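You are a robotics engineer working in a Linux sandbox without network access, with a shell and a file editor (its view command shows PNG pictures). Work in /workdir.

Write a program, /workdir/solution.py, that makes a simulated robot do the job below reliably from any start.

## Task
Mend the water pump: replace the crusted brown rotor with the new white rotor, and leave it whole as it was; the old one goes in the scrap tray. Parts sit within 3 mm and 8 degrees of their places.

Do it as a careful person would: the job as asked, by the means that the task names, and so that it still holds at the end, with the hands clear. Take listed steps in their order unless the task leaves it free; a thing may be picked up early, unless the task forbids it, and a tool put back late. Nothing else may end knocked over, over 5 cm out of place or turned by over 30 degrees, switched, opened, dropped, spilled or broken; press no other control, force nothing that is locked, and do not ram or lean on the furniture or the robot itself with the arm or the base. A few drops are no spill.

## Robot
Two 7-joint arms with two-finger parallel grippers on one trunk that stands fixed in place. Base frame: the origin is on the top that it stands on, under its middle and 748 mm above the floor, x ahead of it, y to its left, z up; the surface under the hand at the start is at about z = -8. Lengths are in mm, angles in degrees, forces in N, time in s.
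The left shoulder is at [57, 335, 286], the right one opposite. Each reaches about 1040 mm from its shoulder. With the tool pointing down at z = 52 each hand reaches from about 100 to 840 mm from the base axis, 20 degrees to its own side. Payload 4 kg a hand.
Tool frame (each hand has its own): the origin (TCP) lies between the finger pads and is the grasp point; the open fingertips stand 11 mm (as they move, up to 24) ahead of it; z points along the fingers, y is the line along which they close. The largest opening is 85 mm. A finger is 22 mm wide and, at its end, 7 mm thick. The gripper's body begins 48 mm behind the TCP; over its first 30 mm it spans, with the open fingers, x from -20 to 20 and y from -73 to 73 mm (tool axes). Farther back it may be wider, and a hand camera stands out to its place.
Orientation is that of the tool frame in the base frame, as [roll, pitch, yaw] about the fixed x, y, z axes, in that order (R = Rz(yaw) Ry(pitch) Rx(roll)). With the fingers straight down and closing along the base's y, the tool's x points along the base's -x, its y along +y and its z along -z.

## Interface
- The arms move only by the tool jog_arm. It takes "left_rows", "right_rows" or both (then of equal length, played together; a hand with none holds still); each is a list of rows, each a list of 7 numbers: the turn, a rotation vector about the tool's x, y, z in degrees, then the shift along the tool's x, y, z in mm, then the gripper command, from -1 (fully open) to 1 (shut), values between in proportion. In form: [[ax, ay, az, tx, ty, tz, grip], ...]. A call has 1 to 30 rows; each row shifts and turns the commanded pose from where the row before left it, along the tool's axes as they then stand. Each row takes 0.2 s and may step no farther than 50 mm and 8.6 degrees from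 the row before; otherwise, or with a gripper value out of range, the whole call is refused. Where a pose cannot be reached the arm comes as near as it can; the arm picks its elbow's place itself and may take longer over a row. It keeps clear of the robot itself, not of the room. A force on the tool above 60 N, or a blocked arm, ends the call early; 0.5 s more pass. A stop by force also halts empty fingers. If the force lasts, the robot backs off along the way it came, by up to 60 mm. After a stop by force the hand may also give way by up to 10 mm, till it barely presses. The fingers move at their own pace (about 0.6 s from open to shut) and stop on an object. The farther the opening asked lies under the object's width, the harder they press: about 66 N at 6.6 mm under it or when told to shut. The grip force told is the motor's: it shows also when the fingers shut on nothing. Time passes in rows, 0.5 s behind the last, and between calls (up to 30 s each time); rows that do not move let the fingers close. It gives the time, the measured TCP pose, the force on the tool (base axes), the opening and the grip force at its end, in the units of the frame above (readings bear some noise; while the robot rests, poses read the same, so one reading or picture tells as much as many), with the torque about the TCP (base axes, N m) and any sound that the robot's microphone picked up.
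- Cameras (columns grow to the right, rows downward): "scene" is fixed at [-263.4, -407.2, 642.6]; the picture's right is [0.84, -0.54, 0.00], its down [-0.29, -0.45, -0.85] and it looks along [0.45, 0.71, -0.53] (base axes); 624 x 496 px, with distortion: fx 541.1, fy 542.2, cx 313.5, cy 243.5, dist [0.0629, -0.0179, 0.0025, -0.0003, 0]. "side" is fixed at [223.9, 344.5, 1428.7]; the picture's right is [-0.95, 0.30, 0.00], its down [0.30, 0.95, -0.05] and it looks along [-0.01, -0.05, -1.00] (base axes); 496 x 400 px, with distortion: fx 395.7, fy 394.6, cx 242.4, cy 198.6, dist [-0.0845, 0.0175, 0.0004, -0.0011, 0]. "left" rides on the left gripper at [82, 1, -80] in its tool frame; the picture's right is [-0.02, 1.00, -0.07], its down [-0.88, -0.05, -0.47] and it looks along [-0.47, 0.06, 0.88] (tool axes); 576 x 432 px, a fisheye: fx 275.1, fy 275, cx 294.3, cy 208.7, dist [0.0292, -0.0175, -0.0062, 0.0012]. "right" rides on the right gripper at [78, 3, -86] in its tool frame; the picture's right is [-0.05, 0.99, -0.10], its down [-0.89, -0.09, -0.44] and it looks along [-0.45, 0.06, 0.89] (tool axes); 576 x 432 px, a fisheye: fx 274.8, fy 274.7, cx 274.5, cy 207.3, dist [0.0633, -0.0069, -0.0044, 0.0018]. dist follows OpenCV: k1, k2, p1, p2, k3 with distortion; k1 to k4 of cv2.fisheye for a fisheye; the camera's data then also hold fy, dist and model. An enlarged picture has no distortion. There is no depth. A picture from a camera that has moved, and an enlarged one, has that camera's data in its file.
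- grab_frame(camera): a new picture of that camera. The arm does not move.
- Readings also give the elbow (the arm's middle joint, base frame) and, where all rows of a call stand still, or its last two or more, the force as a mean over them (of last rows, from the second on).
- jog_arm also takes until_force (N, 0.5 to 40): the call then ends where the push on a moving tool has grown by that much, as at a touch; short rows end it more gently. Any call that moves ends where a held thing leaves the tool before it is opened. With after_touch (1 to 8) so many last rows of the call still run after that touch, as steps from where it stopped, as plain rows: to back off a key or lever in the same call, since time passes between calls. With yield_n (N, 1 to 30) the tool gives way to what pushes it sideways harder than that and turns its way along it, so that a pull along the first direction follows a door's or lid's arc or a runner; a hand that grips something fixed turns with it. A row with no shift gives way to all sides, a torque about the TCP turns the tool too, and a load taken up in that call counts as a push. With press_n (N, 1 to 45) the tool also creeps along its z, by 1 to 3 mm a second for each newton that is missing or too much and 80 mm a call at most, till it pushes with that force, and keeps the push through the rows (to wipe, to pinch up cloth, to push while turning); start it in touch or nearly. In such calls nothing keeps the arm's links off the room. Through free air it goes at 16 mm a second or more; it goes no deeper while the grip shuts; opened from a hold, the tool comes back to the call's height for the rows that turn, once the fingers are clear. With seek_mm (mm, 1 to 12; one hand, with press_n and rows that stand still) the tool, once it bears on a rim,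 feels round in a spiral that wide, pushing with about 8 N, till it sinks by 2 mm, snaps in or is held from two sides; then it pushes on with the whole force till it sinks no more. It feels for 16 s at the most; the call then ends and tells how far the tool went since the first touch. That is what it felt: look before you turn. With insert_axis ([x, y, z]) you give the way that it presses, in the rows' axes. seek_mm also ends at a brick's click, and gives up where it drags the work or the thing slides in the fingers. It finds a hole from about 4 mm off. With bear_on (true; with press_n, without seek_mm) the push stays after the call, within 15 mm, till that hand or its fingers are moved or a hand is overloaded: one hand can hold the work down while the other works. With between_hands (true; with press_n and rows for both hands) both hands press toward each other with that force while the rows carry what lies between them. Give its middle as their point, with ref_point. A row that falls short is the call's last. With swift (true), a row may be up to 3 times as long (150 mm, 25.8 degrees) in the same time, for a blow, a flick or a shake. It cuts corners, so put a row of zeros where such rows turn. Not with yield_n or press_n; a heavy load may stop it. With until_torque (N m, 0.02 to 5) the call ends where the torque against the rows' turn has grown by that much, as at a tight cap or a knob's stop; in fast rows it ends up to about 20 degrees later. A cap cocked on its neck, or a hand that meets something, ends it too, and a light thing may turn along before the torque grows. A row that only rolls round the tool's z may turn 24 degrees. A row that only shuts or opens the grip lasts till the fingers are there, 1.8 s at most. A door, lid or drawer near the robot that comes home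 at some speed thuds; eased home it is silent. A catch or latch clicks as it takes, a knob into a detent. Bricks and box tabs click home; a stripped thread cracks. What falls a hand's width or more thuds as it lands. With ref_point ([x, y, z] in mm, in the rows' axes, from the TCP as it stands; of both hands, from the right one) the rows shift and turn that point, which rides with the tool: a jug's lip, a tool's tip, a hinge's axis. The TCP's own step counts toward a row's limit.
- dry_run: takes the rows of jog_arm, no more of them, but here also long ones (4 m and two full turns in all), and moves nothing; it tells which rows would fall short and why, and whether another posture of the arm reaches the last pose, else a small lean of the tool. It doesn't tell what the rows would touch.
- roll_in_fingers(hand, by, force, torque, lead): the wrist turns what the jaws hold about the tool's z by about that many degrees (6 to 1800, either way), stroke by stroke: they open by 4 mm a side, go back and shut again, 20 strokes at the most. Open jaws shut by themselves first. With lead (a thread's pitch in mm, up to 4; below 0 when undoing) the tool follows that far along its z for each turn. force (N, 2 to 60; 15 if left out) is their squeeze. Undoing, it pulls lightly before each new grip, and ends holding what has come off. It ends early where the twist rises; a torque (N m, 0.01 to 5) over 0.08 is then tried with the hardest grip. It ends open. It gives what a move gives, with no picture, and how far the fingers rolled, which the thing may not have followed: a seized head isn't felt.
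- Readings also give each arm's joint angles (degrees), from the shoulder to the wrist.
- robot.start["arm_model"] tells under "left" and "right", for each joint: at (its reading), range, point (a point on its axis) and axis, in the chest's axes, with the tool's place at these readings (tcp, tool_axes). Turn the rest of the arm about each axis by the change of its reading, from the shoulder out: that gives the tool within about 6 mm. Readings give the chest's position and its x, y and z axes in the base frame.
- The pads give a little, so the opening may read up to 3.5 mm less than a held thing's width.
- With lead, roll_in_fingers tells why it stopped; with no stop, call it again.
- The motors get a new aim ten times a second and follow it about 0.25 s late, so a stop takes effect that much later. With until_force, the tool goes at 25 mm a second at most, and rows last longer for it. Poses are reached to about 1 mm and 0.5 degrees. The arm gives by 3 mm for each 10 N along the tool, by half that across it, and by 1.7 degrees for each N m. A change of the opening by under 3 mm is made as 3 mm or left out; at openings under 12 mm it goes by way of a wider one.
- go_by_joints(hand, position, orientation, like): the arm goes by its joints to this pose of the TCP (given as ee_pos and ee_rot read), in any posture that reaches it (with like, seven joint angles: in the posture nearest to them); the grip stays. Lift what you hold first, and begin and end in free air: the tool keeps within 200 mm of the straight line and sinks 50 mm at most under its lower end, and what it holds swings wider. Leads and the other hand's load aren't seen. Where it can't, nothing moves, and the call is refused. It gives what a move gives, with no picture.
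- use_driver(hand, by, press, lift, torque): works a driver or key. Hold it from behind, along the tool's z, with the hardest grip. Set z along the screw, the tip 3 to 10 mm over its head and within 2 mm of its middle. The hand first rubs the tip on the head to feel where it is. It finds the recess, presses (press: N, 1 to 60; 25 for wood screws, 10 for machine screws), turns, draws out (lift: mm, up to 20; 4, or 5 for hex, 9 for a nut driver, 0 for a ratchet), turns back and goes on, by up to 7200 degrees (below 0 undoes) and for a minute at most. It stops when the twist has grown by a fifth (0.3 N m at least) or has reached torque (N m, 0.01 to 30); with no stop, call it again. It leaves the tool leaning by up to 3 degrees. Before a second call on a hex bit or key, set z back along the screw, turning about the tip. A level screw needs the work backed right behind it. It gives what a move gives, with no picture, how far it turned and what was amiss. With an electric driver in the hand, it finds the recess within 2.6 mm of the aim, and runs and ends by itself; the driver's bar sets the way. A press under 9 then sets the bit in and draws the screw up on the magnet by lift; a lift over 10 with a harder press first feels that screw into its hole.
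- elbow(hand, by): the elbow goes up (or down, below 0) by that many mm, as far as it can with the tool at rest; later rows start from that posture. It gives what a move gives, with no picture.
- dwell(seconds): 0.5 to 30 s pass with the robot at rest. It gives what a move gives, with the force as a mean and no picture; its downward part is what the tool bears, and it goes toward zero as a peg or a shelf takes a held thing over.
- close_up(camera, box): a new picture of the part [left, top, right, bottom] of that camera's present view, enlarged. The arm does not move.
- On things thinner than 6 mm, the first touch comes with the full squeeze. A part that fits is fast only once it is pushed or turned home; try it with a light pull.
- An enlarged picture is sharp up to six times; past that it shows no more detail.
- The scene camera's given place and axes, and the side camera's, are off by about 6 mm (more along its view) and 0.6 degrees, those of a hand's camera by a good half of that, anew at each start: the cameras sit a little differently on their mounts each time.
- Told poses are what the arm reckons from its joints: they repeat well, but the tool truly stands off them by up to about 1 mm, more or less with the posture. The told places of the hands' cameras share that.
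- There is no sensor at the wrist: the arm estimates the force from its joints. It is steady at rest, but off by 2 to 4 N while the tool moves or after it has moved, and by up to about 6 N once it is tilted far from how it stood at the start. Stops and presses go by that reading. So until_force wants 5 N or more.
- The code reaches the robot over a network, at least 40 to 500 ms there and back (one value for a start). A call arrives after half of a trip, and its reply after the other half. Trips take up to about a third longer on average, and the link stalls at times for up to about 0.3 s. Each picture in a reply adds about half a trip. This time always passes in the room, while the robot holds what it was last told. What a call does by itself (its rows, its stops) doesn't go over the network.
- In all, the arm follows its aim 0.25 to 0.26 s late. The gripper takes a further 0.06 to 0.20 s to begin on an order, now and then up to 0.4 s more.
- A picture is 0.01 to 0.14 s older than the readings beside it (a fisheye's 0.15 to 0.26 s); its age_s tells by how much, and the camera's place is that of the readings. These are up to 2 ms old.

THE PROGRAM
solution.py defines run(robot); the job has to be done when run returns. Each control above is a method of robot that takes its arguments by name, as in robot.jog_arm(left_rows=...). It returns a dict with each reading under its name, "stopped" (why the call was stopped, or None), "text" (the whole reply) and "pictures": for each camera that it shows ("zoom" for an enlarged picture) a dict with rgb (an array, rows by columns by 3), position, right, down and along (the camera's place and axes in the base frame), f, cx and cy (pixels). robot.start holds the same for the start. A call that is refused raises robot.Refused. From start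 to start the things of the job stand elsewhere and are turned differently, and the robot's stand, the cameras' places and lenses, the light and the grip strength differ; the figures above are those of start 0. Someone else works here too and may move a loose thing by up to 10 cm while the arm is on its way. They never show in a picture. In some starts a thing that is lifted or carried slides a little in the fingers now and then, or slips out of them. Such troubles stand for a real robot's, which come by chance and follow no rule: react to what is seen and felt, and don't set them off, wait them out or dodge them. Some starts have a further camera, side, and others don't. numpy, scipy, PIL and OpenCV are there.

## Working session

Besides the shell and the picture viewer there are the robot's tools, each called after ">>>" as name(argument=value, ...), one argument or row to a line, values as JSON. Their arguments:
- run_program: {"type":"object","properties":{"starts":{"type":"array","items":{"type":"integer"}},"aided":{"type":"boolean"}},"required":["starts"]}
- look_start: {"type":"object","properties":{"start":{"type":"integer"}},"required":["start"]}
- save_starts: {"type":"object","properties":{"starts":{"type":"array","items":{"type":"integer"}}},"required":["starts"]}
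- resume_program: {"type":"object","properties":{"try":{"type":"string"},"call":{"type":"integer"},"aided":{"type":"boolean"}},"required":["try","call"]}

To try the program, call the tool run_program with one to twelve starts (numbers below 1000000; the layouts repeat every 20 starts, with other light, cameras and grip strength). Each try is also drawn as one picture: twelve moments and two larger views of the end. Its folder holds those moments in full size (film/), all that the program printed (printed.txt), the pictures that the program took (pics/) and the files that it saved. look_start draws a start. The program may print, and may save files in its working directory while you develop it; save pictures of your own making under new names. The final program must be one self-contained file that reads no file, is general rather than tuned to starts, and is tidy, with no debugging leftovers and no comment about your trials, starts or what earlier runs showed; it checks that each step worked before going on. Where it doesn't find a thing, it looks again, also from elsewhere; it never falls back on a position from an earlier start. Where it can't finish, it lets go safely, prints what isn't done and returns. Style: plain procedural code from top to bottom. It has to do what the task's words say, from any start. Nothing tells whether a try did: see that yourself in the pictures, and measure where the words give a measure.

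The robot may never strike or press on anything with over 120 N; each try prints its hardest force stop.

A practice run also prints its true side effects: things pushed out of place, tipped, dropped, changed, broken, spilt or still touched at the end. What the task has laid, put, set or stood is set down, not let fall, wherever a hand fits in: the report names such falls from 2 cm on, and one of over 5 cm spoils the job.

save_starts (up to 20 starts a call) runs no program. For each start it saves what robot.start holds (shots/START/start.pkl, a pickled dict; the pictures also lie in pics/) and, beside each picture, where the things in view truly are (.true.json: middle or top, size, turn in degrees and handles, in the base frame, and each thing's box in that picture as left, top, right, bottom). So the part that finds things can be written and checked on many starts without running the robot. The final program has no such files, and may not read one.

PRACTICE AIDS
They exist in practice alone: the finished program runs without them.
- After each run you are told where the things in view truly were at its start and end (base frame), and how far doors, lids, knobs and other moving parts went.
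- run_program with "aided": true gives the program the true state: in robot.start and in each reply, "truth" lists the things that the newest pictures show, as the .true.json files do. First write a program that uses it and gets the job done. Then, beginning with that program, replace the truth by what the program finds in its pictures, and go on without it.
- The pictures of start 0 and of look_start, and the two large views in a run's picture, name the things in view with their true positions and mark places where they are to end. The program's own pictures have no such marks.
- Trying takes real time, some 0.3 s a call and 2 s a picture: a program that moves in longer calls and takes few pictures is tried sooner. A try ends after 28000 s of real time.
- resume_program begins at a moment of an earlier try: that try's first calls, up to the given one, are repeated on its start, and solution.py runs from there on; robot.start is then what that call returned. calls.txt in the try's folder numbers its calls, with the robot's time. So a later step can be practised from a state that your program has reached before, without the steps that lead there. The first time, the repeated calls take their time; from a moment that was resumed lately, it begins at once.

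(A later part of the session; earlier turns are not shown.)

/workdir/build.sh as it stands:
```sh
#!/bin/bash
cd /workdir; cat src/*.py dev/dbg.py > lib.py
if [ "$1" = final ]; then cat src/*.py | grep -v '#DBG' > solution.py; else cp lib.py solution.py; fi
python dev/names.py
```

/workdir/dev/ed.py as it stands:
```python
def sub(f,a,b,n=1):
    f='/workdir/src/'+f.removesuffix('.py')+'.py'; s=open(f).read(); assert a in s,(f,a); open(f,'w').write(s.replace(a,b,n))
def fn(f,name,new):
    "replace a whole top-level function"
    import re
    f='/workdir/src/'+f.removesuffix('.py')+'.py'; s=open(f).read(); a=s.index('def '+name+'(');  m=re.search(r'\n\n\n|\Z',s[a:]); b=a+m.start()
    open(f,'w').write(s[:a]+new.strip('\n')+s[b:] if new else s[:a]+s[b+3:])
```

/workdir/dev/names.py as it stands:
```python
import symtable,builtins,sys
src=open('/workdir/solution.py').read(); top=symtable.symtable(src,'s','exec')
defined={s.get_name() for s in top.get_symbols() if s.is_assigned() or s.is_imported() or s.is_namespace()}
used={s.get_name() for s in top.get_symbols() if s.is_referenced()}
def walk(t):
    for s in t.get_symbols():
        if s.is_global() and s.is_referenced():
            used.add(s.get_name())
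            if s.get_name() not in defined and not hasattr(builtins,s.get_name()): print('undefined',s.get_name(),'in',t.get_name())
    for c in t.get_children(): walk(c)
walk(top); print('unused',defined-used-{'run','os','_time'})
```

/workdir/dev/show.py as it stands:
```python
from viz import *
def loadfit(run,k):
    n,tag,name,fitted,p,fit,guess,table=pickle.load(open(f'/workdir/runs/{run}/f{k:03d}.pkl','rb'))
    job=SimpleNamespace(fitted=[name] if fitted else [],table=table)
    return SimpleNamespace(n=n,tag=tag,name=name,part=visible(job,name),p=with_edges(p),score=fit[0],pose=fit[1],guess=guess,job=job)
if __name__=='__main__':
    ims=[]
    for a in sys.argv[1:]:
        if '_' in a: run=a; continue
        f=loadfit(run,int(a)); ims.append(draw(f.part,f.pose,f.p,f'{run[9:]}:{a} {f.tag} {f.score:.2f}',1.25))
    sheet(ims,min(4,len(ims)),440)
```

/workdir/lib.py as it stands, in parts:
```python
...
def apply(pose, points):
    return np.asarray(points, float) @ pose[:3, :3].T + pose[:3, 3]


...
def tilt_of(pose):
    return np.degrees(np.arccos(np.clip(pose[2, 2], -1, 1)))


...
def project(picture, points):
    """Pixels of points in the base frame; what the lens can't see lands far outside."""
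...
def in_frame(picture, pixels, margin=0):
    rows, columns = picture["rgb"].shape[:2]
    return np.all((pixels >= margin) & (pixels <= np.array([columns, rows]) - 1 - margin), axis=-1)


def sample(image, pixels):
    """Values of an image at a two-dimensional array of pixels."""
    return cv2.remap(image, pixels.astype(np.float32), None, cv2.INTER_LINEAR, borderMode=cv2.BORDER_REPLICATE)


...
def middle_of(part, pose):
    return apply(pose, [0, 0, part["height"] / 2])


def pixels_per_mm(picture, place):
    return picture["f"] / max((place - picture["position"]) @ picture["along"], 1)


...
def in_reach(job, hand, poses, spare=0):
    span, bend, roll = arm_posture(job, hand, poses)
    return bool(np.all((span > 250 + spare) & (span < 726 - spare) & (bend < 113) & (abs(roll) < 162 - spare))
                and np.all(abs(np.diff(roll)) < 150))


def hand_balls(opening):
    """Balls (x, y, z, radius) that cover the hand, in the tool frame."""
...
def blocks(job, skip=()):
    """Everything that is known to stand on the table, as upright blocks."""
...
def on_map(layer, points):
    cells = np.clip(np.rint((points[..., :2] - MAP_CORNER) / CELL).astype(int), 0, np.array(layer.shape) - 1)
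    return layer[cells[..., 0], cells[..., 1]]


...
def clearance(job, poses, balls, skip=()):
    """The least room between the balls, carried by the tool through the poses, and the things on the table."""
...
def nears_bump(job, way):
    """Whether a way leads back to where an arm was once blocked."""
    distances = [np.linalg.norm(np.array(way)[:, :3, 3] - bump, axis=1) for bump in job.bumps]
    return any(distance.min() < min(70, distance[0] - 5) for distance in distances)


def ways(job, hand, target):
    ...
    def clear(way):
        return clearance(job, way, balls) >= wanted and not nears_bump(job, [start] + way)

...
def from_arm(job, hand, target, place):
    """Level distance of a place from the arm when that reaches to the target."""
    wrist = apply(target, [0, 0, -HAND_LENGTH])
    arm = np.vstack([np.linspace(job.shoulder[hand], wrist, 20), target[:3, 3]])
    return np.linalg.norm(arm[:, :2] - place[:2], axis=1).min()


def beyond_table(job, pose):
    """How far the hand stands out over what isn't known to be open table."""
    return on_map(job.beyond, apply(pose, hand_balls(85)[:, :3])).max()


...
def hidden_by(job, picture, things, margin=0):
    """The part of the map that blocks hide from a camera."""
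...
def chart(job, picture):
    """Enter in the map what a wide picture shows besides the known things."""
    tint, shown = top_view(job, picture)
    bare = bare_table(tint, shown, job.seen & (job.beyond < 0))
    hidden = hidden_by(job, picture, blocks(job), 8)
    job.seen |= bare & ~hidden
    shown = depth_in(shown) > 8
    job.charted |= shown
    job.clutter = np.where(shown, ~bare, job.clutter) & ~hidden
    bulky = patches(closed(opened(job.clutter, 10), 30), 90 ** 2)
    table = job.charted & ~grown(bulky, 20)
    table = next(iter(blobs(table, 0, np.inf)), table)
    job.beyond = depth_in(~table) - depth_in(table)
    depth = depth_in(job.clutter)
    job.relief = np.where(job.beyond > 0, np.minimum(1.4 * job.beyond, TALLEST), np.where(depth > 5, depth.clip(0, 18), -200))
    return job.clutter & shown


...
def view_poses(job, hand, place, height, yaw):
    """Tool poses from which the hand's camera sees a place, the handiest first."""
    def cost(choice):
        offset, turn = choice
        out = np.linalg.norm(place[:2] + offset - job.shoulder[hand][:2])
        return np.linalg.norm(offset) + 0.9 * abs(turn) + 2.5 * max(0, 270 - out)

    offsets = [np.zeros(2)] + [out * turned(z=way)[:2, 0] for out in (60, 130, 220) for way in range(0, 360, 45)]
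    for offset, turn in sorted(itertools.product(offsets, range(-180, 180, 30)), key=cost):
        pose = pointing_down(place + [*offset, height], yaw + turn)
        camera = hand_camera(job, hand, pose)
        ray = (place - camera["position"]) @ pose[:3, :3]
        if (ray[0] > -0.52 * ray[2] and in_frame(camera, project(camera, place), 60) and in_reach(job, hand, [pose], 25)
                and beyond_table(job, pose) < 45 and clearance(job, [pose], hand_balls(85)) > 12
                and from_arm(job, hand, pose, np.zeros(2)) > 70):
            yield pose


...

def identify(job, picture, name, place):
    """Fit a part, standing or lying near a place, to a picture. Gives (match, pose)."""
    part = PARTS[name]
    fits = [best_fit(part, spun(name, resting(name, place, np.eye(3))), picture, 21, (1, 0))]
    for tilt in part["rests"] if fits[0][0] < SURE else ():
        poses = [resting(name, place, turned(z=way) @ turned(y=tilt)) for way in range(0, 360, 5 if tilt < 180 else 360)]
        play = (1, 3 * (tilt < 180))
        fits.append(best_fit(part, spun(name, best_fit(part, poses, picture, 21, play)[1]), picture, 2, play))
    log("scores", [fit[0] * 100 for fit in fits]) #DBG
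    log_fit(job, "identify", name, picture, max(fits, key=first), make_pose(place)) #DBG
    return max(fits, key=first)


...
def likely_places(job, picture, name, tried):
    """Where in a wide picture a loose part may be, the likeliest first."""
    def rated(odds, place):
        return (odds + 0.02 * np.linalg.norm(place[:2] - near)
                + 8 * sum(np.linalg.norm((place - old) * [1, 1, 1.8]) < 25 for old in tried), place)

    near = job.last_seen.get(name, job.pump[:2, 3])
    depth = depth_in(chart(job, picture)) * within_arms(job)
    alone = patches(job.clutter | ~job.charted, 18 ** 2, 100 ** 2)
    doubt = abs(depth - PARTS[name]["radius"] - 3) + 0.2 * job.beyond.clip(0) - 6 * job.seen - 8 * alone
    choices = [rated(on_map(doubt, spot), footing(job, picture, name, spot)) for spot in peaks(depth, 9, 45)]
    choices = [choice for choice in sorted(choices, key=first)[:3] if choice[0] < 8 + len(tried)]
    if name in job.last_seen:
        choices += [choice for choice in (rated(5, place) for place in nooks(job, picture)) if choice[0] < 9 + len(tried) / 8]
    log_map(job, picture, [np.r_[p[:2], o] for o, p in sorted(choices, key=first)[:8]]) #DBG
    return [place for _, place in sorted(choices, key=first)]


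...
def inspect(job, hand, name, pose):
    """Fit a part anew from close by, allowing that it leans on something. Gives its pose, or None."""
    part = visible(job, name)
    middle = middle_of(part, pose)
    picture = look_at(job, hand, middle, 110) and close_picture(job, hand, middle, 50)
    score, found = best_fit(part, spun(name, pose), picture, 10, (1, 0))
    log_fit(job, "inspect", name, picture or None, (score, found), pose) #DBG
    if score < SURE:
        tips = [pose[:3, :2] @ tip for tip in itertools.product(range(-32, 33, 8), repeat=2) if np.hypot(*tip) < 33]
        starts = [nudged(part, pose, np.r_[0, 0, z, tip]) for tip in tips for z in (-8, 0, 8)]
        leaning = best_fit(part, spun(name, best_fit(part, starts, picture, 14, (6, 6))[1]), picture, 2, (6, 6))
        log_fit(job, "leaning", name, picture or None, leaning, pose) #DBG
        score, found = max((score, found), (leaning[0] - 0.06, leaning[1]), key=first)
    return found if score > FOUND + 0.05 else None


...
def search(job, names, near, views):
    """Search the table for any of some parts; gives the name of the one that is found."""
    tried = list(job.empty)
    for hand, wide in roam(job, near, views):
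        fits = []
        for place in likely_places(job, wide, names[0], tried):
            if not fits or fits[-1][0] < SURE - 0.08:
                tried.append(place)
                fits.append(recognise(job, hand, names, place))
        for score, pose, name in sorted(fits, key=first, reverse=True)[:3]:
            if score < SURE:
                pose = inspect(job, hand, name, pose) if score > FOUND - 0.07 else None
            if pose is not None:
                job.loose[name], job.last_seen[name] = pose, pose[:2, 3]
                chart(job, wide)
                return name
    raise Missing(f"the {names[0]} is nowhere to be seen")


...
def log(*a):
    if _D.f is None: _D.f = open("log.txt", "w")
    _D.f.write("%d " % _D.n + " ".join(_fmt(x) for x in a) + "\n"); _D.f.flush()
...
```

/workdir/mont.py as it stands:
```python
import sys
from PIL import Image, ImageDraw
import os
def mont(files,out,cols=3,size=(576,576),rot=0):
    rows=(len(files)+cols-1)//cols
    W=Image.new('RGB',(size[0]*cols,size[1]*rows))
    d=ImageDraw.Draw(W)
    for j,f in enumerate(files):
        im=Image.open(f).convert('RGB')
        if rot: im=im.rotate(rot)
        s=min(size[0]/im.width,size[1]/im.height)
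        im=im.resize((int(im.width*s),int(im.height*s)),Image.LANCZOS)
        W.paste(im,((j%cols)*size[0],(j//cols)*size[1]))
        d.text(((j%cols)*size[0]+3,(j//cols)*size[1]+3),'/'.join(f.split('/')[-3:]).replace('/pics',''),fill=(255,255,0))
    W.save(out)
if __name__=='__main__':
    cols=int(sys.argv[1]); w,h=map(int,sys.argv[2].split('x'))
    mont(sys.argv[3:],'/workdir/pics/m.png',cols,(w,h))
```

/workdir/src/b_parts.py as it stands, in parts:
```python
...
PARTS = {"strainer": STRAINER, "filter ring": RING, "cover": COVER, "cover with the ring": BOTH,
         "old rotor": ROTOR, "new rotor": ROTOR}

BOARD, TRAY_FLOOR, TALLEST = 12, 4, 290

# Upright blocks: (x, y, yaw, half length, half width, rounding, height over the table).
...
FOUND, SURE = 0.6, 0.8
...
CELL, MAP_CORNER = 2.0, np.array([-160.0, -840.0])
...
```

```bash
cd /workdir && ./L 027_start176 36 66 110 | grep -v fit; ls runs/027_start176/pics | grep "right.png" | head -4; python mont.py 3 576x432 $(ls runs/027_start176/pics/*right.png | sed -n '1p;4p') runs/027_start176/film/00*
```

```text
36 calibrated right [1.9 3.4 3.4 -0.3 0.1 0.1 0.3 -5.8] [0.2 -0.0 0.2 0.0 0.0 0.1 -0.0 -0.0 -0.4 -0.2 0.1 0.0]
37   . go_ r t59 0 <193.1 96.6 185.1 y72 t179.7> g85.1 q3=-2 q7=-1 e12 
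39   . jog r t61 7 <193.5 89.5 307.3 y72 t179.7> g85.1 q3=-4 q7=-1 e12 
40 pump <193.7 90.6 -2.7 y-90 t0.0> table -2.74
40 STEP find_tray
42   . jog r t65 8 <201.1 -76.1 306.4 y73 t179.8> g85.1 q3=-1 q7=13 e5 
45   . jog r t67 7 <171.9 -129.6 218.5 y74 t179.6> g85.1 q3=1 q7=14 e6 
46   . go_ r t71 0 <286.4 -293.6 219.5 y16 t179.8> g85.1 q3=2 q7=7 e6 
48   . jog r t73 7 <348.7 -284.2 307.1 y16 t179.9> g85.1 q3=2 q7=8 e6 
51   . jog r t76 7 <287.2 -293.7 220.6 y16 t179.9> g85.1 q3=2 q7=7 e6 
52   . go_ r t82 0 <-84.2 -150.8 220.0 y124 t179.8> g85.1 q3=-4 q7=-4 e3 
54   . jog r t84 7 <-120.3 -106.3 307.0 y124 t179.9> g85.1 q3=-6 q7=-5 e4 
57   . jog r t86 7 <-83.4 -150.8 220.1 y124 t179.9> g85.1 q3=-5 q7=-4 e3 
58   . go_ r t95 0 <223.7 -491.9 219.8 y-44 t179.7> g85.1 q3=4 q7=0 e7 
60   . jog r t97 7 <259.5 -527.3 307.7 y-44 t179.8> g85.1 q3=2 q7=0 e6 
63   . jog r t100 7 <222.5 -491.7 220.7 y-44 t179.8> g85.1 q3=3 q7=0 e7 
64   . go_ r t103 0 <126.9 -550.1 220.1 y-122 t179.7> g85.1 q3=8 q7=-49 e10 
66   . jog r t105 7 <144.7 -600.9 307.5 y-122 t179.8> g85.1 q3=3 q7=-49 e6 

000_right.png
002_right.png
007_right.png
050_right.png
```

View /workdir/pics/m.png

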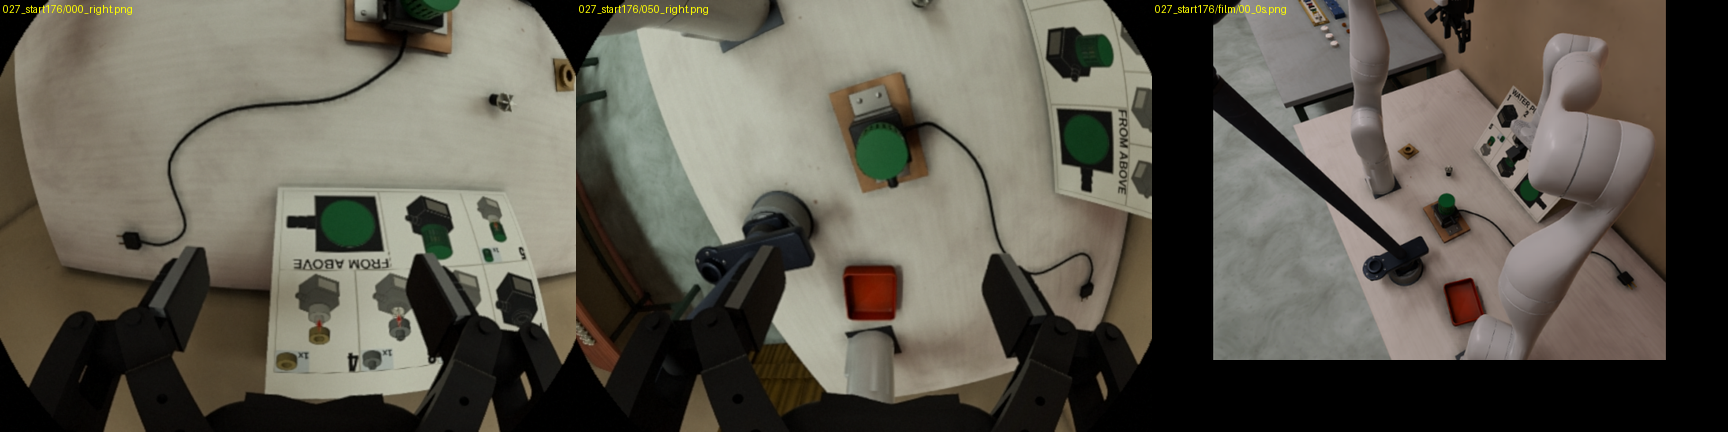

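```bash
cd /workdir/dev && python - <<'E'
from ed import *
sub('b_parts','''
BOARD, TRAY''','''
# The least and the most of red over green, of green over blue (log ratios) and of mottling that a part shows.
GREY, GREEN = [(-0.17, -0.3, 0), (0.45, 0.5, 0.02)], [(-3, -0.1, 0), (-0.15, 2, 1)]
CRUSTED, YELLOW = [(-0.1, -0.1, 0.016), (1, 0.8, 1)], [(-0.15, 0.15, 0.016), (0.6, 3, 1)]
LOOKS = {"strainer": GREEN, "filter ring": YELLOW, "cover": GREY, "cover with the ring": YELLOW,
         "old rotor": CRUSTED, "new rotor": GREY}

BOARD, TRAY''')
sub('h_find','''def identify(job''','''def looks_like(name, pose, picture):
    """Whether the picture shows a part's colours where the pose puts it."""
    part, a = PARTS[name], np.arange(24) * np.pi / 12
    points = [np.c_[0.7 * radius * np.cos(a), 0.7 * radius * np.sin(a), np.full(24, z)]
              for _, radius, low, high in part["tubes"][3 * ("halves" in part):] for z in np.arange(low + 1, high, 2)]
    pixels, scale = project(picture, apply(pose, points)), pixels_per_mm(picture, pose[:3, 3])
    fine, coarse = (sample(cv2.GaussianBlur(np.log(picture["rgb"].astype(np.float32) + 25), (0, 0), blur * scale), pixels)
                    for blur in (0.6, 1.2))
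    look = np.r_[np.median(-np.diff(fine), axis=(0, 1)), np.median(abs((fine - coarse) @ [1, 0, -1]))]
    log("scores look", look * [100, 100, 1000]) #DBG
    return bool(np.all((LOOKS[name][0] <= look) & (look <= LOOKS[name][1])))


def plausible(job, name, fit, picture):
    """The fit, with no match if its colours are wrong or another part is known to be there."""
    middle = middle_of(PARTS[name], fit[1])
    taken = any(np.linalg.norm(middle_of(PARTS[part], pose) - middle) < 12 for part, pose in job.loose.items())
    return (fit[0] if fit[0] > 0.4 and not taken and looks_like(name, fit[1], picture) else 0), fit[1]


def identify(job''')
sub('h_find','''    log("scores", [fit[0] * 100 for fit in fits]) #DBG
''','''    log("scores", [fit[0] * 100 for fit in fits]) #DBG
    fits = [plausible(job, name, fit, picture) for fit in fits]
''')
sub('h_find','''    return found if score > FOUND + 0.05 else None''','''    return found if plausible(job, name, (score, found), picture)[0] > FOUND + 0.03 else None''')
sub('h_find','''                pose = inspect(job, hand, name, pose) if score > FOUND - 0.07 else None''','''                worth_it = score > FOUND - 0.08 + 0.003 * np.clip(on_map(job.beyond, pose[:, 3]), 0, 60)
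                pose = inspect(job, hand, name, pose) if worth_it else None''')
sub('h_find','''sorted(choices, key=first)[:3] if''','''sorted(choices, key=first)[:5] if''')
sub('g_map','''    return job.clutter & shown''','''    return shown & ~bare & ~hidden_by(job, picture, blocks(job), 2)''')
sub('h_find','''        if (ray[0] > -0.52 * ray[2] and in_frame(camera, project(camera, place), 60) and in_reach(job, hand, [pose], 25)
                and beyond_table(job, pose) < 45 and clearance(job, [pose], hand_balls(85)) > 12
                and from_arm(job, hand, pose, np.zeros(2)) > 70):''','''        if (ray[0] + 0.52 * ray[2] > 0.33 * (height - 100) and in_frame(camera, project(camera, place), 60)
                and in_reach(job, hand, [pose], 25) and from_arm(job, hand, pose, np.zeros(2)) > 70 and pose[0, 3] > -60
                and beyond_table(job, pose) < 45 and clearance(job, [pose], hand_balls(85)) > 12):''')
sub('e_motion','''        return clearance(job, way, balls) >= wanted and not nears_bump(job, [start] + way)''','''        return (clearance(job, way, balls) >= wanted and not nears_bump(job, [start] + way)
                and min(pose[0, 3] for pose in way) > MAP_CORNER[0] + 30)''')
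E
cd .. && ./build.sh && cd dev && cat > t13.py <<'E'
from show import *
import glob, lib
bad=0;n=0; looks={}
lib.log=lambda *a: looks.__setitem__('x',a[1])
for d in sorted(glob.glob('/workdir/runs/02[2567]_*')+glob.glob('/workdir/runs/01[678]_*')):
    for f in sorted(glob.glob(d+'/f[0-9]*.pkl')):
        if __import__('os').path.getsize(f)==0: continue
        _,tag,name,fitted,p,fit,guess,table=pickle.load(open(f,'rb'))
        if fit[0]<0.62 or tag not in('identify','inspect','leaning') or name not in PARTS: continue
        n+=1
        if not lib.looks_like(name,fit[1],p): print(f[14:],tag,name,round(fit[0],2),round(tilt_of(fit[1])),looks['x'].round())
print(n)
E
python t13.py
```

```text
unused set()
026_start161/f045.pkl identify old rotor 0.65 0 [-1. -3.  5.]
026_start161/f093.pkl identify old rotor 0.64 0 [-1. -2.  6.]
026_start162/f034.pkl identify filter ring 0.67 99 [2. 9. 2.]
026_start162/f035.pkl identify filter ring 0.66 92 [95.  9.  8.]
027_start169/f023.pkl identify strainer 0.82 86 [10. 28. 54.]
027_start175/f061.pkl identify cover 0.75 87 [23. 65.  5.]
027_start175/f062.pkl identify filter ring 0.79 87 [24. 70.  3.]
027_start175/f064.pkl leaning filter ring 0.75 76 [23. 66.  3.]
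027_start175/f069.pkl identify cover 0.78 87 [23. 66.  5.]
027_start175/f071.pkl leaning cover 0.74 78 [23. 63.  5.]
027_start177/f036.pkl leaning strainer 0.66 96 [71. 13.  4.]
027_start177/f038.pkl leaning strainer 0.66 95 [ 3.  2. 26.]
027_start177/f066.pkl leaning strainer 0.64 94 [ 4.  2. 23.]
027_start177/f143.pkl identify old rotor 0.7 81 [ 1. -1.  4.]
027_start177/f144.pkl identify old rotor 0.74 79 [ 1. -2.  4.]
027_start177/f145.pkl identify old rotor 0.73 79 [ 1. -1.  5.]
027_start177/f146.pkl inspect old rotor 0.85 79 [-1.  3.  4.]
027_start178/f032.pkl identify cover 0.71 0 [ 2. 25. 38.]
027_start179/f014.pkl identify strainer 0.72 88 [6. 6. 8.]
027_start179/f021.pkl identify strainer 0.72 92 [12. 29. 51.]
027_start179/f029.pkl identify strainer 0.63 94 [6. 6. 1.]
027_start179/f031.pkl identify strainer 0.62 94 [6. 6. 2.]
027_start179/f035.pkl leaning strainer 0.68 100 [ 8. 11. 29.]
027_start179/f037.pkl leaning strainer 0.81 62 [7. 6. 2.]
027_start180/f138.pkl identify new rotor 0.71 81 [23. 19. 40.]
027_start180/f142.pkl inspect new rotor 0.78 81 [23. 18. 36.]
027_start180/f143.pkl leaning new rotor 0.79 80 [23. 18. 38.]
027_start183/f094.pkl identify new rotor 0.81 0 [22.  9. 26.]
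230
```

```bash
cd /workdir/dev && python - <<'E'
from ed import *
fn('h_find','plausible','''
def plausible(job, name, fit, picture):
    """The fit of a strayed part, with no match if its colours are wrong or another part is known to be there."""
    score, pose = fit
    if name not in job.last_seen or score < 0.4:
        return fit
    taken = any(np.linalg.norm(middle_of(PARTS[part], place) - middle_of(PARTS[name], pose)) < 12
                for part, place in job.loose.items())
    return score * (not taken and looks_like(name, pose, picture)), pose
''')
E
cd .. && ./build.sh
```

```text
unused set()
```

>>> run_program(
  starts=[194,175,176,177,198,179,186,169,183,180,162,163],
  aided=true,
)

```text
start 194: the program ran to its end; ended at 338 s after 221 calls; force stops 0; side effects: none; picture: runs/028_start194/film.png
truly, at the start (base frame, mm): new white rotor middle [16.0, 144.0, 18.0], turned 104.0 degrees; filter ring middle [241.0, -169.0, 102.0], turned -54.0 degrees; chamber cover middle [241.0, -169.0, 90.0], turned -54.0 degrees; strainer middle [241.0, -169.0, 92.0], turned -54.0 degrees; pump scrap top [353.0, -383.0, -2.0], turned -77.0 degrees; pump leaflet middle [531.0, -63.0, 127.0], turned -46.0 degrees; scrap tray middle [353.0, -383.0, 8.0], turned -77.0 degrees
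truly, at the end (base frame, mm): 
Stopped, as stopped in row 4 (left hand): the arm was blocked (upper arm on something outside); the commanded pose is now the measured one. Not done: the new rotor isn't fitted; the cover with the ring isn't fitted; the strainer isn't fitted.
calls 221 t 337.6 | mishaps 185:new rotor doesn't show between fingers 189:new rotor isn't where it was 199:stopped in row 3 (left hand): arm was blocked  202:stopped in row 3 (left hand): arm was blocked  205:stopped in row 2 (left hand): arm was blocked  215:stopped in row 5 (left hand): arm was blocked  218:stopped in row 5 (left hand): arm was blocked  221:stopped in row 4 (left hand): arm was blocked

start 175: the program ran to its end; ended at 556 s after 360 calls; force stops 0; side effects: none; picture: runs/028_start175/film.png
truly, at the start (base frame, mm): new white rotor middle [140.0, 222.0, 19.0], turned 31.0 degrees; filter ring middle [239.0, 26.0, 103.0], turned -76.0 degrees; chamber cover middle [239.0, 26.0, 91.0], turned -76.0 degrees; strainer middle [239.0, 26.0, 93.0], turned -76.0 degrees; pump scrap top [255.0, -273.0, -2.0], turned -67.0 degrees; pump leaflet middle [528.0, 37.0, 133.0], turned -66.0 degrees; scrap tray middle [255.0, -273.0, 8.0], turned -67.0 degrees; rotor rest middle [168.0, 338.0, 3.0], turned -91.0 degrees
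truly, at the end (base frame, mm): new white rotor middle [239.0, 26.0, 69.0], turned -15.0 degrees; filter ring middle [239.0, 25.0, 103.0], turned -165.0 degrees; chamber cover middle [239.0, 26.0, 91.0], turned -165.0 degrees; strainer middle [239.0, 26.0, 93.0], turned -76.0 degrees; crusted brown rotor middle [260.0, -271.0, 22.0], turned -80.0 degrees; pump scrap top [256.0, -274.0, -2.0], turned -67.0 degrees; scrap tray middle [256.0, -274.0, 8.0], turned -67.0 degrees; rotor rest middle [168.0, 338.0, 3.0], turned -91.0 degrees; pump leaflet middle [528.0, 37.0, 133.0], turned -66.0 degrees
The pump is mended and the old rotor is in the scrap tray.
calls 360 t 555.5 | mishaps 197:new rotor L 293:cover with ring L

start 176: the program ran to its end; ended at 676 s after 407 calls; force stops 0; side effects: none; picture: runs/028_start176/film.png
truly, at the start (base frame, mm): new white rotor middle [296.0, 255.0, 21.0], turned -148.0 degrees; filter ring middle [194.0, 90.0, 105.0], turned -89.0 degrees; chamber cover middle [194.0, 90.0, 93.0], turned -89.0 degrees; strainer middle [194.0, 90.0, 95.0], turned -89.0 degrees; pump scrap top [102.0, -174.0, 1.0], turned -104.0 degrees; pump leaflet middle [538.0, 127.0, 120.0], turned -89.0 degrees; rotor rest middle [212.0, 428.0, 5.0], turned -74.0 degrees; scrap tray middle [102.0, -174.0, 11.0], turned -104.0 degrees
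truly, at the end (base frame, mm): new white rotor middle [195.0, 91.0, 71.0], turned -150.0 degrees; filter ring middle [194.0, 89.0, 105.0], turned -91.0 degrees; chamber cover middle [194.0, 90.0, 93.0], turned -90.0 degrees; strainer middle [194.0, 91.0, 97.0], turned -93.0 degrees; crusted brown rotor middle [102.0, -172.0, 25.0], turned -80.0 degrees; pump scrap top [102.0, -174.0, 1.0], turned -104.0 degrees; rotor rest middle [212.0, 428.0, 5.0], turned -74.0 degrees; scrap tray middle [102.0, -174.0, 11.0], turned -104.0 degrees; pump leaflet middle [538.0, 127.0, 120.0], turned -89.0 degrees
Stopped, as the strainer isn't where it was. Not done: the strainer isn't fitted.
calls 406 t 675.7 | mishaps 119:old rotor L 193:old rotor L 373:strainer L 381:strainer isn't where it was 385:strainer isn't where it was 389:strainer isn't where it was 393:strainer isn't where it was 397:strainer isn't where it was 401:strainer isn't where it was

start 177: the program ran to its end; ended at 1096 s after 383 calls; force stops 0; side effects: pump strainer on the floor; picture: runs/028_start177/film.png
truly, at the start (base frame, mm): 
truly, at the end (base frame, mm): 
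Stopped, as the strainer is nowhere to be seen. Not done: the old rotor isn't in the scrap tray; the new rotor isn't fitted; the cover with the ring isn't fitted; the strainer isn't fitted.
calls 383 t 1060.5 | mishaps 86:strainer L 383:strainer is nowhere to be seen

start 198: the program ran to its end; ended at 3820 s after 1542 calls; force stops 3, the hardest at 76 N; side effects: none; picture: runs/028_start198/film.png
truly, at the start (base frame, mm): 
truly, at the end (base frame, mm): new white rotor middle [384.0, 110.0, 17.0], turned 41.0 degrees; filter ring middle [283.0, 246.0, 23.0], turned -104.0 degrees; chamber cover middle [283.0, 246.0, 11.0], turned -104.0 degrees; strainer middle [149.0, 133.0, 17.0], turned -85.0 degrees; crusted brown rotor middle [287.0, -165.0, 20.0], turned -87.0 degrees; pump scrap top [264.0, -134.0, -3.0], turned -49.0 degrees
Stopped, as stopped in row 16 (right hand): the arm was blocked (hand on something outside); the commanded pose is now the measured one. Not done: the old rotor isn't in the scrap tray; the new rotor isn't fitted; the cover with the ring isn't fitted; the strainer isn't fitted.
calls 1542 t 3819.5 | mishaps 108:old rotor L 251:stopped in row 2 (right hand): arm was blocked 445:stopped in row 23 (right hand): arm was blocke 581:stopped in row 17 (right hand): force on t 718:stopped in row 16 (right hand): arm was blocke 1046:stopped in row 2 (right hand): force on to 1309:stopped in row 24 (right hand): force on t 1542:stopped in row 16 (right hand): arm was blocke

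start 179: the program ran to its end; ended at 733 s after 423 calls; force stops 0; side effects: none; picture: runs/028_start179/film.png
truly, at the start (base frame, mm): 
truly, at the end (base frame, mm): 
The pump is mended and the old rotor is in the scrap tray.
calls 423 t 732.9 | mishaps 61:strainer L 108:old rotor L 171:old rotor isn't where it was 356:strainer L

start 186: the program ran to its end; ended at 527 s after 311 calls; force stops 0; side effects: none; picture: runs/028_start186/film.png
truly, at the start (base frame, mm): 
truly, at the end (base frame, mm): 
The pump is mended and the old rotor is in the scrap tray.
calls 311 t 526.9 | mishaps 114:old rotor L

start 169: the program ran to its end; ended at 886 s after 495 calls; force stops 1, the hardest at 60 N; side effects: none; picture: runs/028_start169/film.png
truly, at the start (base frame, mm): new white rotor middle [261.0, 63.0, 16.0], turned 61.0 degrees; filter ring middle [167.0, -94.0, 101.0], turned -77.0 degrees; chamber cover middle [167.0, -94.0, 89.0], turned -77.0 degrees; strainer middle [167.0, -94.0, 91.0], turned -77.0 degrees; pump scrap top [243.0, -393.0, -4.0], turned -135.0 degrees; pump leaflet middle [482.0, -113.0, 133.0], turned -70.0 degrees; scrap tray middle [243.0, -393.0, 6.0], turned -135.0 degrees
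truly, at the end (base frame, mm): 
Stopped, as there is no room for the strainer. Not done: the strainer isn't fitted.
calls 495 t 885.8 | mishaps 76:strainer L 181:old rotor L 238:stopped in row 10 (right hand): force on t 243:stopped in row 8 (right hand): arm was blocked 249:stopped in row 7 (right hand): arm was blocked 254:stopped in row 8 (right hand): arm was blocked 265:old rotor L 336:new rotor L 456:strainer isn't where it was

start 183: the program ran to its end; ended at 1343 s after 683 calls; force stops 0; side effects: none; picture: runs/028_start183/film.png
truly, at the start (base frame, mm): new white rotor middle [247.0, 204.0, 17.0], turned 140.0 degrees; filter ring middle [211.0, 98.0, 101.0], turned -97.0 degrees; chamber cover middle [211.0, 98.0, 89.0], turned -97.0 degrees; strainer middle [211.0, 98.0, 91.0], turned -97.0 degrees; pump scrap top [220.0, -134.0, -3.0], turned -78.0 degrees; pump leaflet middle [494.0, 125.0, 137.0], turned -90.0 degrees; scrap tray middle [220.0, -134.0, 6.0], turned -78.0 degrees; rotor rest middle [197.0, 427.0, 1.0], turned -126.0 degrees
truly, at the end (base frame, mm): new white rotor middle [210.0, 98.0, 67.0], turned 145.0 degrees; filter ring middle [210.0, 98.0, 101.0], turned 153.0 degrees; chamber cover middle [211.0, 98.0, 89.0], turned 152.0 degrees; strainer middle [211.0, 98.0, 91.0], turned 170.0 degrees; crusted brown rotor middle [219.0, -134.0, 21.0], turned -80.0 degrees; pump scrap top [220.0, -134.0, -3.0], turned -77.0 degrees; scrap tray middle [220.0, -134.0, 6.0], turned -77.0 degrees; rotor rest middle [197.0, 427.0, 1.0], turned -126.0 degrees; pump leaflet middle [494.0, 125.0, 137.0], turned -90.0 degrees
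The pump is mended and the old rotor is in the scrap tray.
calls 682 t 1343.0 | mishaps 65:strainer L 289:old rotor L 376:old rotor L 465:old rotor L 592:cover with ring L

start 180: the program ran to its end; ended at 1591 s after 816 calls; force stops 0; side effects: none; picture: runs/028_start180/film.png
truly, at the start (base frame, mm): new white rotor middle [86.0, 566.0, 16.0], turned 37.0 degrees; filter ring middle [244.0, 227.0, 100.0], turned -83.0 degrees; chamber cover middle [244.0, 227.0, 88.0], turned -83.0 degrees; strainer middle [244.0, 227.0, 90.0], turned -83.0 degrees; pump scrap top [319.0, -64.0, -4.0], turned -98.0 degrees; pump leaflet middle [556.0, 346.0, 130.0], turned -78.0 degrees; rotor rest middle [243.0, 513.0, 0.0], turned -77.0 degrees; scrap tray middle [319.0, -64.0, 5.0], turned -98.0 degrees
truly, at the end (base frame, mm): 
Stopped, as the filter ring is nowhere to be seen. Not done: the cover isn't fitted; the filter ring isn't fitted; the strainer isn't fitted.
calls 816 t 1555.9 | mishaps 129:old rotor L 208:old rotor L 256:new rotor L 306:new rotor L 368:dev drop failed 430:cover with ring L 483:ring has come off cover 816:filter ring is nowhere to be seen

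start 162: the program ran to its end; ended at 1073 s after 558 calls; force stops 0; side effects: none; picture: runs/028_start162/film.png
truly, at the start (base frame, mm): new white rotor middle [188.0, 296.0, 22.0], turned 156.0 degrees; filter ring middle [209.0, 118.0, 106.0], turned -89.0 degrees; chamber cover middle [209.0, 118.0, 94.0], turned -89.0 degrees; strainer middle [209.0, 118.0, 96.0], turned -89.0 degrees; pump scrap top [206.0, -155.0, 2.0], turned -78.0 degrees; pump leaflet middle [496.0, 53.0, 131.0], turned -82.0 degrees; rotor rest middle [224.0, 459.0, 6.0], turned -89.0 degrees; scrap tray middle [206.0, -155.0, 13.0], turned -78.0 degrees
truly, at the end (base frame, mm): new white rotor middle [209.0, 118.0, 72.0], turned 90.0 degrees; filter ring middle [48.0, -244.0, 7.0], turned 160.0 degrees; chamber cover middle [251.0, -75.0, 16.0], turned 173.0 degrees; strainer middle [284.0, -42.0, 22.0], turned -93.0 degrees; crusted brown rotor middle [207.0, -154.0, 26.0], turned 80.0 degrees; pump scrap top [206.0, -156.0, 2.0], turned -78.0 degrees; scrap tray middle [206.0, -156.0, 13.0], turned -78.0 degrees; rotor rest middle [224.0, 459.0, 6.0], turned -89.0 degrees; pump leaflet middle [496.0, 53.0, 131.0], turned -82.0 degrees
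Stopped, as no hand can get at the cover. Not done: the cover isn't fitted; the filter ring isn't fitted; the strainer isn't fitted.
calls 554 t 1073.0 | mishaps 83:cover with ring L 88:ring has come off cover 212:old rotor L 324:old rotor L 449:new rotor L 544:cover L 552:no hand can get at cover 553:no hand can get at cover 554:no hand can get at cover

start 163: the program ran to its end; ended at 3509 s after 1265 calls; force stops 1, the hardest at 65 N; side effects: pump strainer on the floor; picture: runs/028_start163/film.png
truly, at the start (base frame, mm): new white rotor middle [247.0, 204.0, 17.0], turned 140.0 degrees; filter ring middle [211.0, 98.0, 101.0], turned -97.0 degrees; chamber cover middle [211.0, 98.0, 89.0], turned -97.0 degrees; strainer middle [211.0, 98.0, 91.0], turned -97.0 degrees; pump scrap top [220.0, -134.0, -3.0], turned -78.0 degrees; pump leaflet middle [494.0, 125.0, 137.0], turned -90.0 degrees; scrap tray middle [220.0, -134.0, 6.0], turned -78.0 degrees; rotor rest middle [197.0, 427.0, 1.0], turned -126.0 degrees
truly, at the end (base frame, mm): new white rotor middle [211.0, 99.0, 67.0], turned 84.0 degrees; filter ring middle [211.0, 98.0, 101.0], turned -97.0 degrees; chamber cover middle [211.0, 98.0, 89.0], turned -97.0 degrees; crusted brown rotor middle [221.0, -130.0, 21.0], turned -120.0 degrees; pump scrap top [220.0, -134.0, -3.0], turned -78.0 degrees; scrap tray middle [220.0, -134.0, 6.0], turned -78.0 degrees; rotor rest middle [197.0, 427.0, 1.0], turned -126.0 degrees; pump leaflet middle [494.0, 125.0, 137.0], turned -90.0 degrees
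Stopped, as the strainer is nowhere to be seen. Not done: the strainer isn't fitted.
calls 1261 t 3486.7 | mishaps 130:new rotor L 236:strainer L 477:stopped in row 3 (left hand): arm was blocked  703:stopped in row 14 (right hand): arm was blocke 930:stopped in row 26 (right hand): force on t 1261:strainer is nowhere to be seen
```

```bash
cd /workdir && ./L 028_start194 170 221 135 | grep -v "MISHAP\|STEP\|tipped"; ./L 028_start176 373 381 135 | grep fit
```

```text
170   . jog r t264 4 <354.1 -384.9 111.3 y0 t179.6> g43.1 q3=24 q7=25 e39 
171 fit36 sight old rotor 0.90 <355.0 -385.5 -2.3 y-120 t0.0> d [0.2 -1.2 0.0]
172   . go_ r t267 0 <354.2 -385.0 111.1 y0 t179.5> g43.1 q3=0 q7=10 e6 
174   . jog r t270 10 <354.6 -384.6 304.1 y-11 t179.8> g43.1 q3=0 q7=0 e5 
175 tray [355.1 -382.7 13.2 41.8 58.5]
177   . jog r t273 7 <285.9 -371.8 220.2 y-10 t179.8> g43.1 q3=0 q7=1 e6 
178   . go_ r t278 0 <38.9 -100.8 219.7 y104 t179.7> g43.1 q3=-9 q7=9 e1 
180   . jog r t282 16 <14.9 143.0 107.0 y104 t179.8> g43.1 q3=1 q7=9 e4 
181 fit38 sight new rotor 0.89 <15.8 143.6 -5.9 y-16 t0.0> d [-0.4 -0.0 0.0]
182   . jog r t284 2 <16.2 144.1 108.5 y104 t179.8> g43.1 q3=1 q7=10 e4 
183   . jog r t287 12 <16.2 143.9 52.7 y104 t179.7> g43.1 q3=0 q7=9 e5 
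184   . jog r t288 1 <16.1 144.1 53.2 y104 t179.8> g43.1 q3=0 q7=9 e5 
185 fit40 sight new rotor 0.10 <19.9 139.2 -5.9 y-4 t0.0> d [4.0 -4.5 0.0]
186   . jog r t291 7 <16.4 143.9 108.4 y104 t179.8> g43.1 q3=1 q7=10 e3 
188   . jog r t292 4 <16.4 143.9 108.0 y104 t179.8> g43.1 q3=1 q7=10 e3 
189 fit42 sight new rotor 0.08 <27.4 136.7 -5.9 y-25 t0.0> d [11.6 -7.0 0.0]
190   . jog r t295 7 <16.5 143.2 163.0 y104 t179.9> g43.1 q3=0 q7=10 e5 
192   . jog r t300 14 <38.8 -102.1 219.1 y105 t179.8> g43.1 q3=-5 q7=10 e2 
193   . go_ r t303 0 <236.1 -182.5 220.0 y50 t179.8> g43.1 q3=1 q7=10 e6 
195   . jog r t304 5 <282.1 -142.7 219.6 y50 t179.7> g43.1 q3=1 q7=10 e5 
196   . go_ l t309 0 <7.4 105.9 219.6 y-103 t179.8> g43.1 q3=-8 q7=2 e1 
198   . jog l t312 7 <1.0 100.2 236.5 y-103 t179.5> g43.1 q3=-4 q7=-1 e3 stopped in row 3 (left hand): the arm was blocked (upper arm o
199   . jog l t312 1 <7.2 106.0 219.5 y-103 t180.0> g43.1 q3=-4 q7=1 e3 
201   . jog l t314 8 <8.2 106.9 245.1 y-103 t179.3> g43.1 q3=-4 q7=1 e2 stopped in row 3 (left hand): the arm was blocked (upper arm on
202   . jog l t315 1 <6.9 106.2 219.7 y-103 t179.9> g43.1 q3=-4 q7=0 e3 
202 no way left <16.2 143.6 303.7 y-103 t180.0>
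204   . jog l t318 4 <-11.8 108.0 229.8 y-103 t179.6> g43.1 q3=-7 q7=-4 e1 stopped in row 2 (left hand): the arm was blocked (upper arm
205   . jog l t319 1 <7.2 106.3 219.3 y-103 t179.7> g43.1 q3=-5 q7=1 e3 
205 no way left <16.2 143.6 303.7 y-103 t180.0>
205 no way left <-43.8 143.6 303.7 y-103 t180.0>
205 no way left <-26.2 101.2 303.7 y167 t180.0>
205 no way left <-26.2 101.2 303.7 y-13 t180.0>
207   . jog r t322 5 <235.9 -182.2 219.4 y50 t179.9> g43.1 q3=0 q7=11 e5 
208   . go_ r t324 0 <286.6 -290.4 219.9 y20 t179.9> g43.1 q3=3 q7=10 e7 
210   . jog l t327 13 <108.0 51.4 304.3 y167 t179.6> g43.1 q3=10 q7=113 e10 
212 fit44 identify new rotor 0.87 <75.5 194.2 -5.8 y-21 t0.0> d [-2.7 -5.2 0.6]
214   . jog l t332 10 <96.7 69.7 296.9 y-178 t179.8> g43.1 q3=8 q7=95 e11 stopped in row 5 (left hand): the arm was blocked (upper arm 
215   . jog l t332 2 <108.0 52.3 303.5 y167 t180.0> g43.1 q3=10 q7=112 e9 
217   . jog l t334 11 <103.0 77.2 328.8 y-176 t179.0> g43.1 q3=7 q7=94 e11 stopped in row 5 (left hand): the arm was blocked (upper arm
218   . jog l t335 2 <105.8 62.5 333.6 y173 t179.8> g43.1 q3=8 q7=106 e10 
220   . jog l t337 11 <102.5 77.0 355.9 y-176 t178.7> g43.1 q3=6 q7=95 e11 stopped in row 4 (left hand): the arm was blocked (upper arm
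221   . jog l t338 2 <106.0 62.3 333.5 y173 t179.5> g43.1 q3=7 q7=106 e10 

377 fit90 inspect strainer 0.53 <194.6 92.4 76.5 y-90 t0.0> d [0.9 1.9 -2.5] TRUE [194.0 91.0 97.0] -93.00 0
377 fit91 leaning strainer 0.87 <193.5 91.0 72.4 y-90 t0.3> d [-0.3 0.5 -6.7] TRUE [194.0 91.0 97.0] -93.00 0
381 fit92 sight strainer 0.50 <193.5 90.0 71.1 y-90 t0.0> d [-0.3 -0.4 0.0] TRUE [194.0 91.0 97.0] -93.00 0
```

```bash
cd /workdir && ./L 028_start198 108 135 140 | grep "fit.* 0\.[4-9]" | head -12;  ./L 028_start169 228 244 150| grep -v "MISHAP\|STEP\|tipped"; ./L 028_start169 470 495 130 | grep -v "MISHAP\|STEP\|tipped" | head -24; ./L 028_start162 544 553 130 | grep fit
```

```text
228   . jog r t419 1 <275.3 -8.1 27.0 y38 t162.4> g28.0 q3=3 q7=-10 e4 
229   . jog r t421 7 <280.5 -7.8 28.4 y37 t156.7> g27.6 q3=2 q7=-10 e2 
230   . jog r t423 5 <286.1 -5.9 60.4 y36 t155.7> g27.6 q3=2 q7=-10 e2 
232   . jog l t426 6 <380.9 446.6 220.2 y17 t179.9> g12.7 q3=9 q7=5 e5 
234   . jog r t429 11 <278.4 39.4 129.0 y83 t179.2> g27.6 q3=-9 q7=17 e28 
235   . jog r t432 11 <270.7 96.6 129.6 y140 t149.7> g27.6 q3=-46 q7=87 e153 
236   . go_ r t434 0 <270.1 96.7 128.3 y140 t149.9> g27.6 q3=-24 q7=107 e78 
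237   . jog r t436 11 <264.2 137.9 117.3 y-179 t128.0> g27.6 q3=-33 q7=127 e96 stopped in row 10 (right hand): the force on the tool passed its limit 
238   . jog r t438 2 <265.0 126.6 128.9 y171 t133.3> g27.6 q3=-32 q7=123 e105 
239   . jog r t440 7 <265.1 126.9 184.5 y171 t133.3> g27.6 q3=-34 q7=120 e103 
240   . go_ r t442 0 <265.1 126.6 183.7 y171 t133.3> g27.6 q3=-22 q7=126 e68 
242   . jog r t444 8 <270.5 144.8 109.0 y-177 t129.2> g27.6 q3=-24 q7=133 e70 stopped in row 8 (right hand): the arm was blocked (hand on something ou
243   . jog r t446 2 <263.2 136.5 154.9 y-179 t127.7> g27.6 q3=-25 q7=129 e71 
244   . jog r t448 7 <263.5 136.9 210.5 y-179 t127.8> g27.6 q3=-26 q7=126 e70 

473   . jog r t821 9 <366.4 -418.1 124.1 y-16 t179.6> g42.8 q3=-1 q7=1 e8 
474 fit115 inspect strainer 0.75 <364.8 -418.1 39.1 y180 t180.0> d [-0.8 0.7 0.9]
474 fit116 leaning strainer 0.73 <365.0 -418.2 39.5 y180 t179.5> d [-0.6 0.6 1.3]
476   . jog r t828 5 <365.7 -417.9 71.4 y-14 t179.6> g42.8 q3=-1 q7=2 e9 
477   . jog r t829 1 <365.6 -417.8 71.6 y-14 t179.4> g70.8 q3=-1 q7=2 e9 
478 fit117 sight strainer 0.72 <364.2 -418.1 39.1 y180 t180.0> d [-0.6 0.0 0.0]
479   . jog r t831 2 <364.3 -417.6 72.3 y-14 t179.8> g70.8 q3=-0 q7=1 e7 
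480   . jog r t834 12 <364.5 -417.6 17.0 y-14 t179.8> g70.8 q3=-0 q7=1 e7 
481   . jog r t835 1 <364.5 -417.7 17.3 y-14 t179.8> g70.8 q3=-0 q7=1 e7 
482 fit119 sight strainer 0.62 <364.3 -417.9 39.1 y180 t180.0> d [0.1 0.2 0.0]
483   . jog r t837 1 <364.5 -417.6 17.3 y-14 t179.8> g51.2 q3=-0 q7=1 e6 
484   . jog r t839 7 <364.8 -417.9 32.9 y-14 t179.9> g51.2 q3=-0 q7=1 e7 
485   . jog r t841 6 <364.1 -417.9 76.9 y-14 t179.9> g51.2 q3=-0 q7=1 e8 
486   . jog r t845 7 <364.6 -418.2 132.6 y-14 t179.9> g51.2 q3=-1 q7=2 e6 
487   . jog r t848 7 <364.8 -417.8 187.6 y-14 t179.8> g51.2 q3=-0 q7=2 e6 
488   . jog r t851 5 <365.1 -417.8 220.5 y-14 t179.8> g51.2 q3=-0 q7=2 e6 
489   . jog r t864 30 <365.0 -417.8 160.2 y-14 t179.8> g51.2 q3=-0 q7=2 e6 
490   . jog r t871 30 <364.4 -417.6 99.8 y-14 t179.8> g51.2 q3=-0 q7=2 e6 
491   . jog r t878 30 <363.4 -417.6 39.5 y-14 t179.8> g51.2 q3=0 q7=2 e6 
492   . jog r t881 25 <364.6 -417.6 17.2 y-14 t179.9> g51.2 q3=0 q7=2 e6 UF
493   . jog r t882 1 <364.6 -417.6 17.2 y-14 t179.8> g70.0 q3=0 q7=2 e6 
494   . jog r t884 4 <364.2 -417.7 72.0 y-14 t179.9> g70.0 q3=0 q7=2 e6 
495   . jog r t886 7 <365.3 -418.1 128.0 y-14 t179.9> g70.0 q3=0 q7=2 e6 

549 fit218 identify cover 0.74 <237.0 -72.0 29.0 y164 t132.2> d [-25.3 5.8 31.8] TRUE [251.0 -75.0 16.0] 173.00 131
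552 fit219 inspect cover 0.66 <238.1 -72.0 29.4 y164 t132.2> d [1.1 0.1 0.4] TRUE [251.0 -75.0 16.0] 173.00 131
552 fit220 leaning cover 0.67 <238.2 -71.8 29.7 y164 t132.0> d [1.2 0.2 0.7] TRUE [251.0 -75.0 16.0] 173.00 131
```

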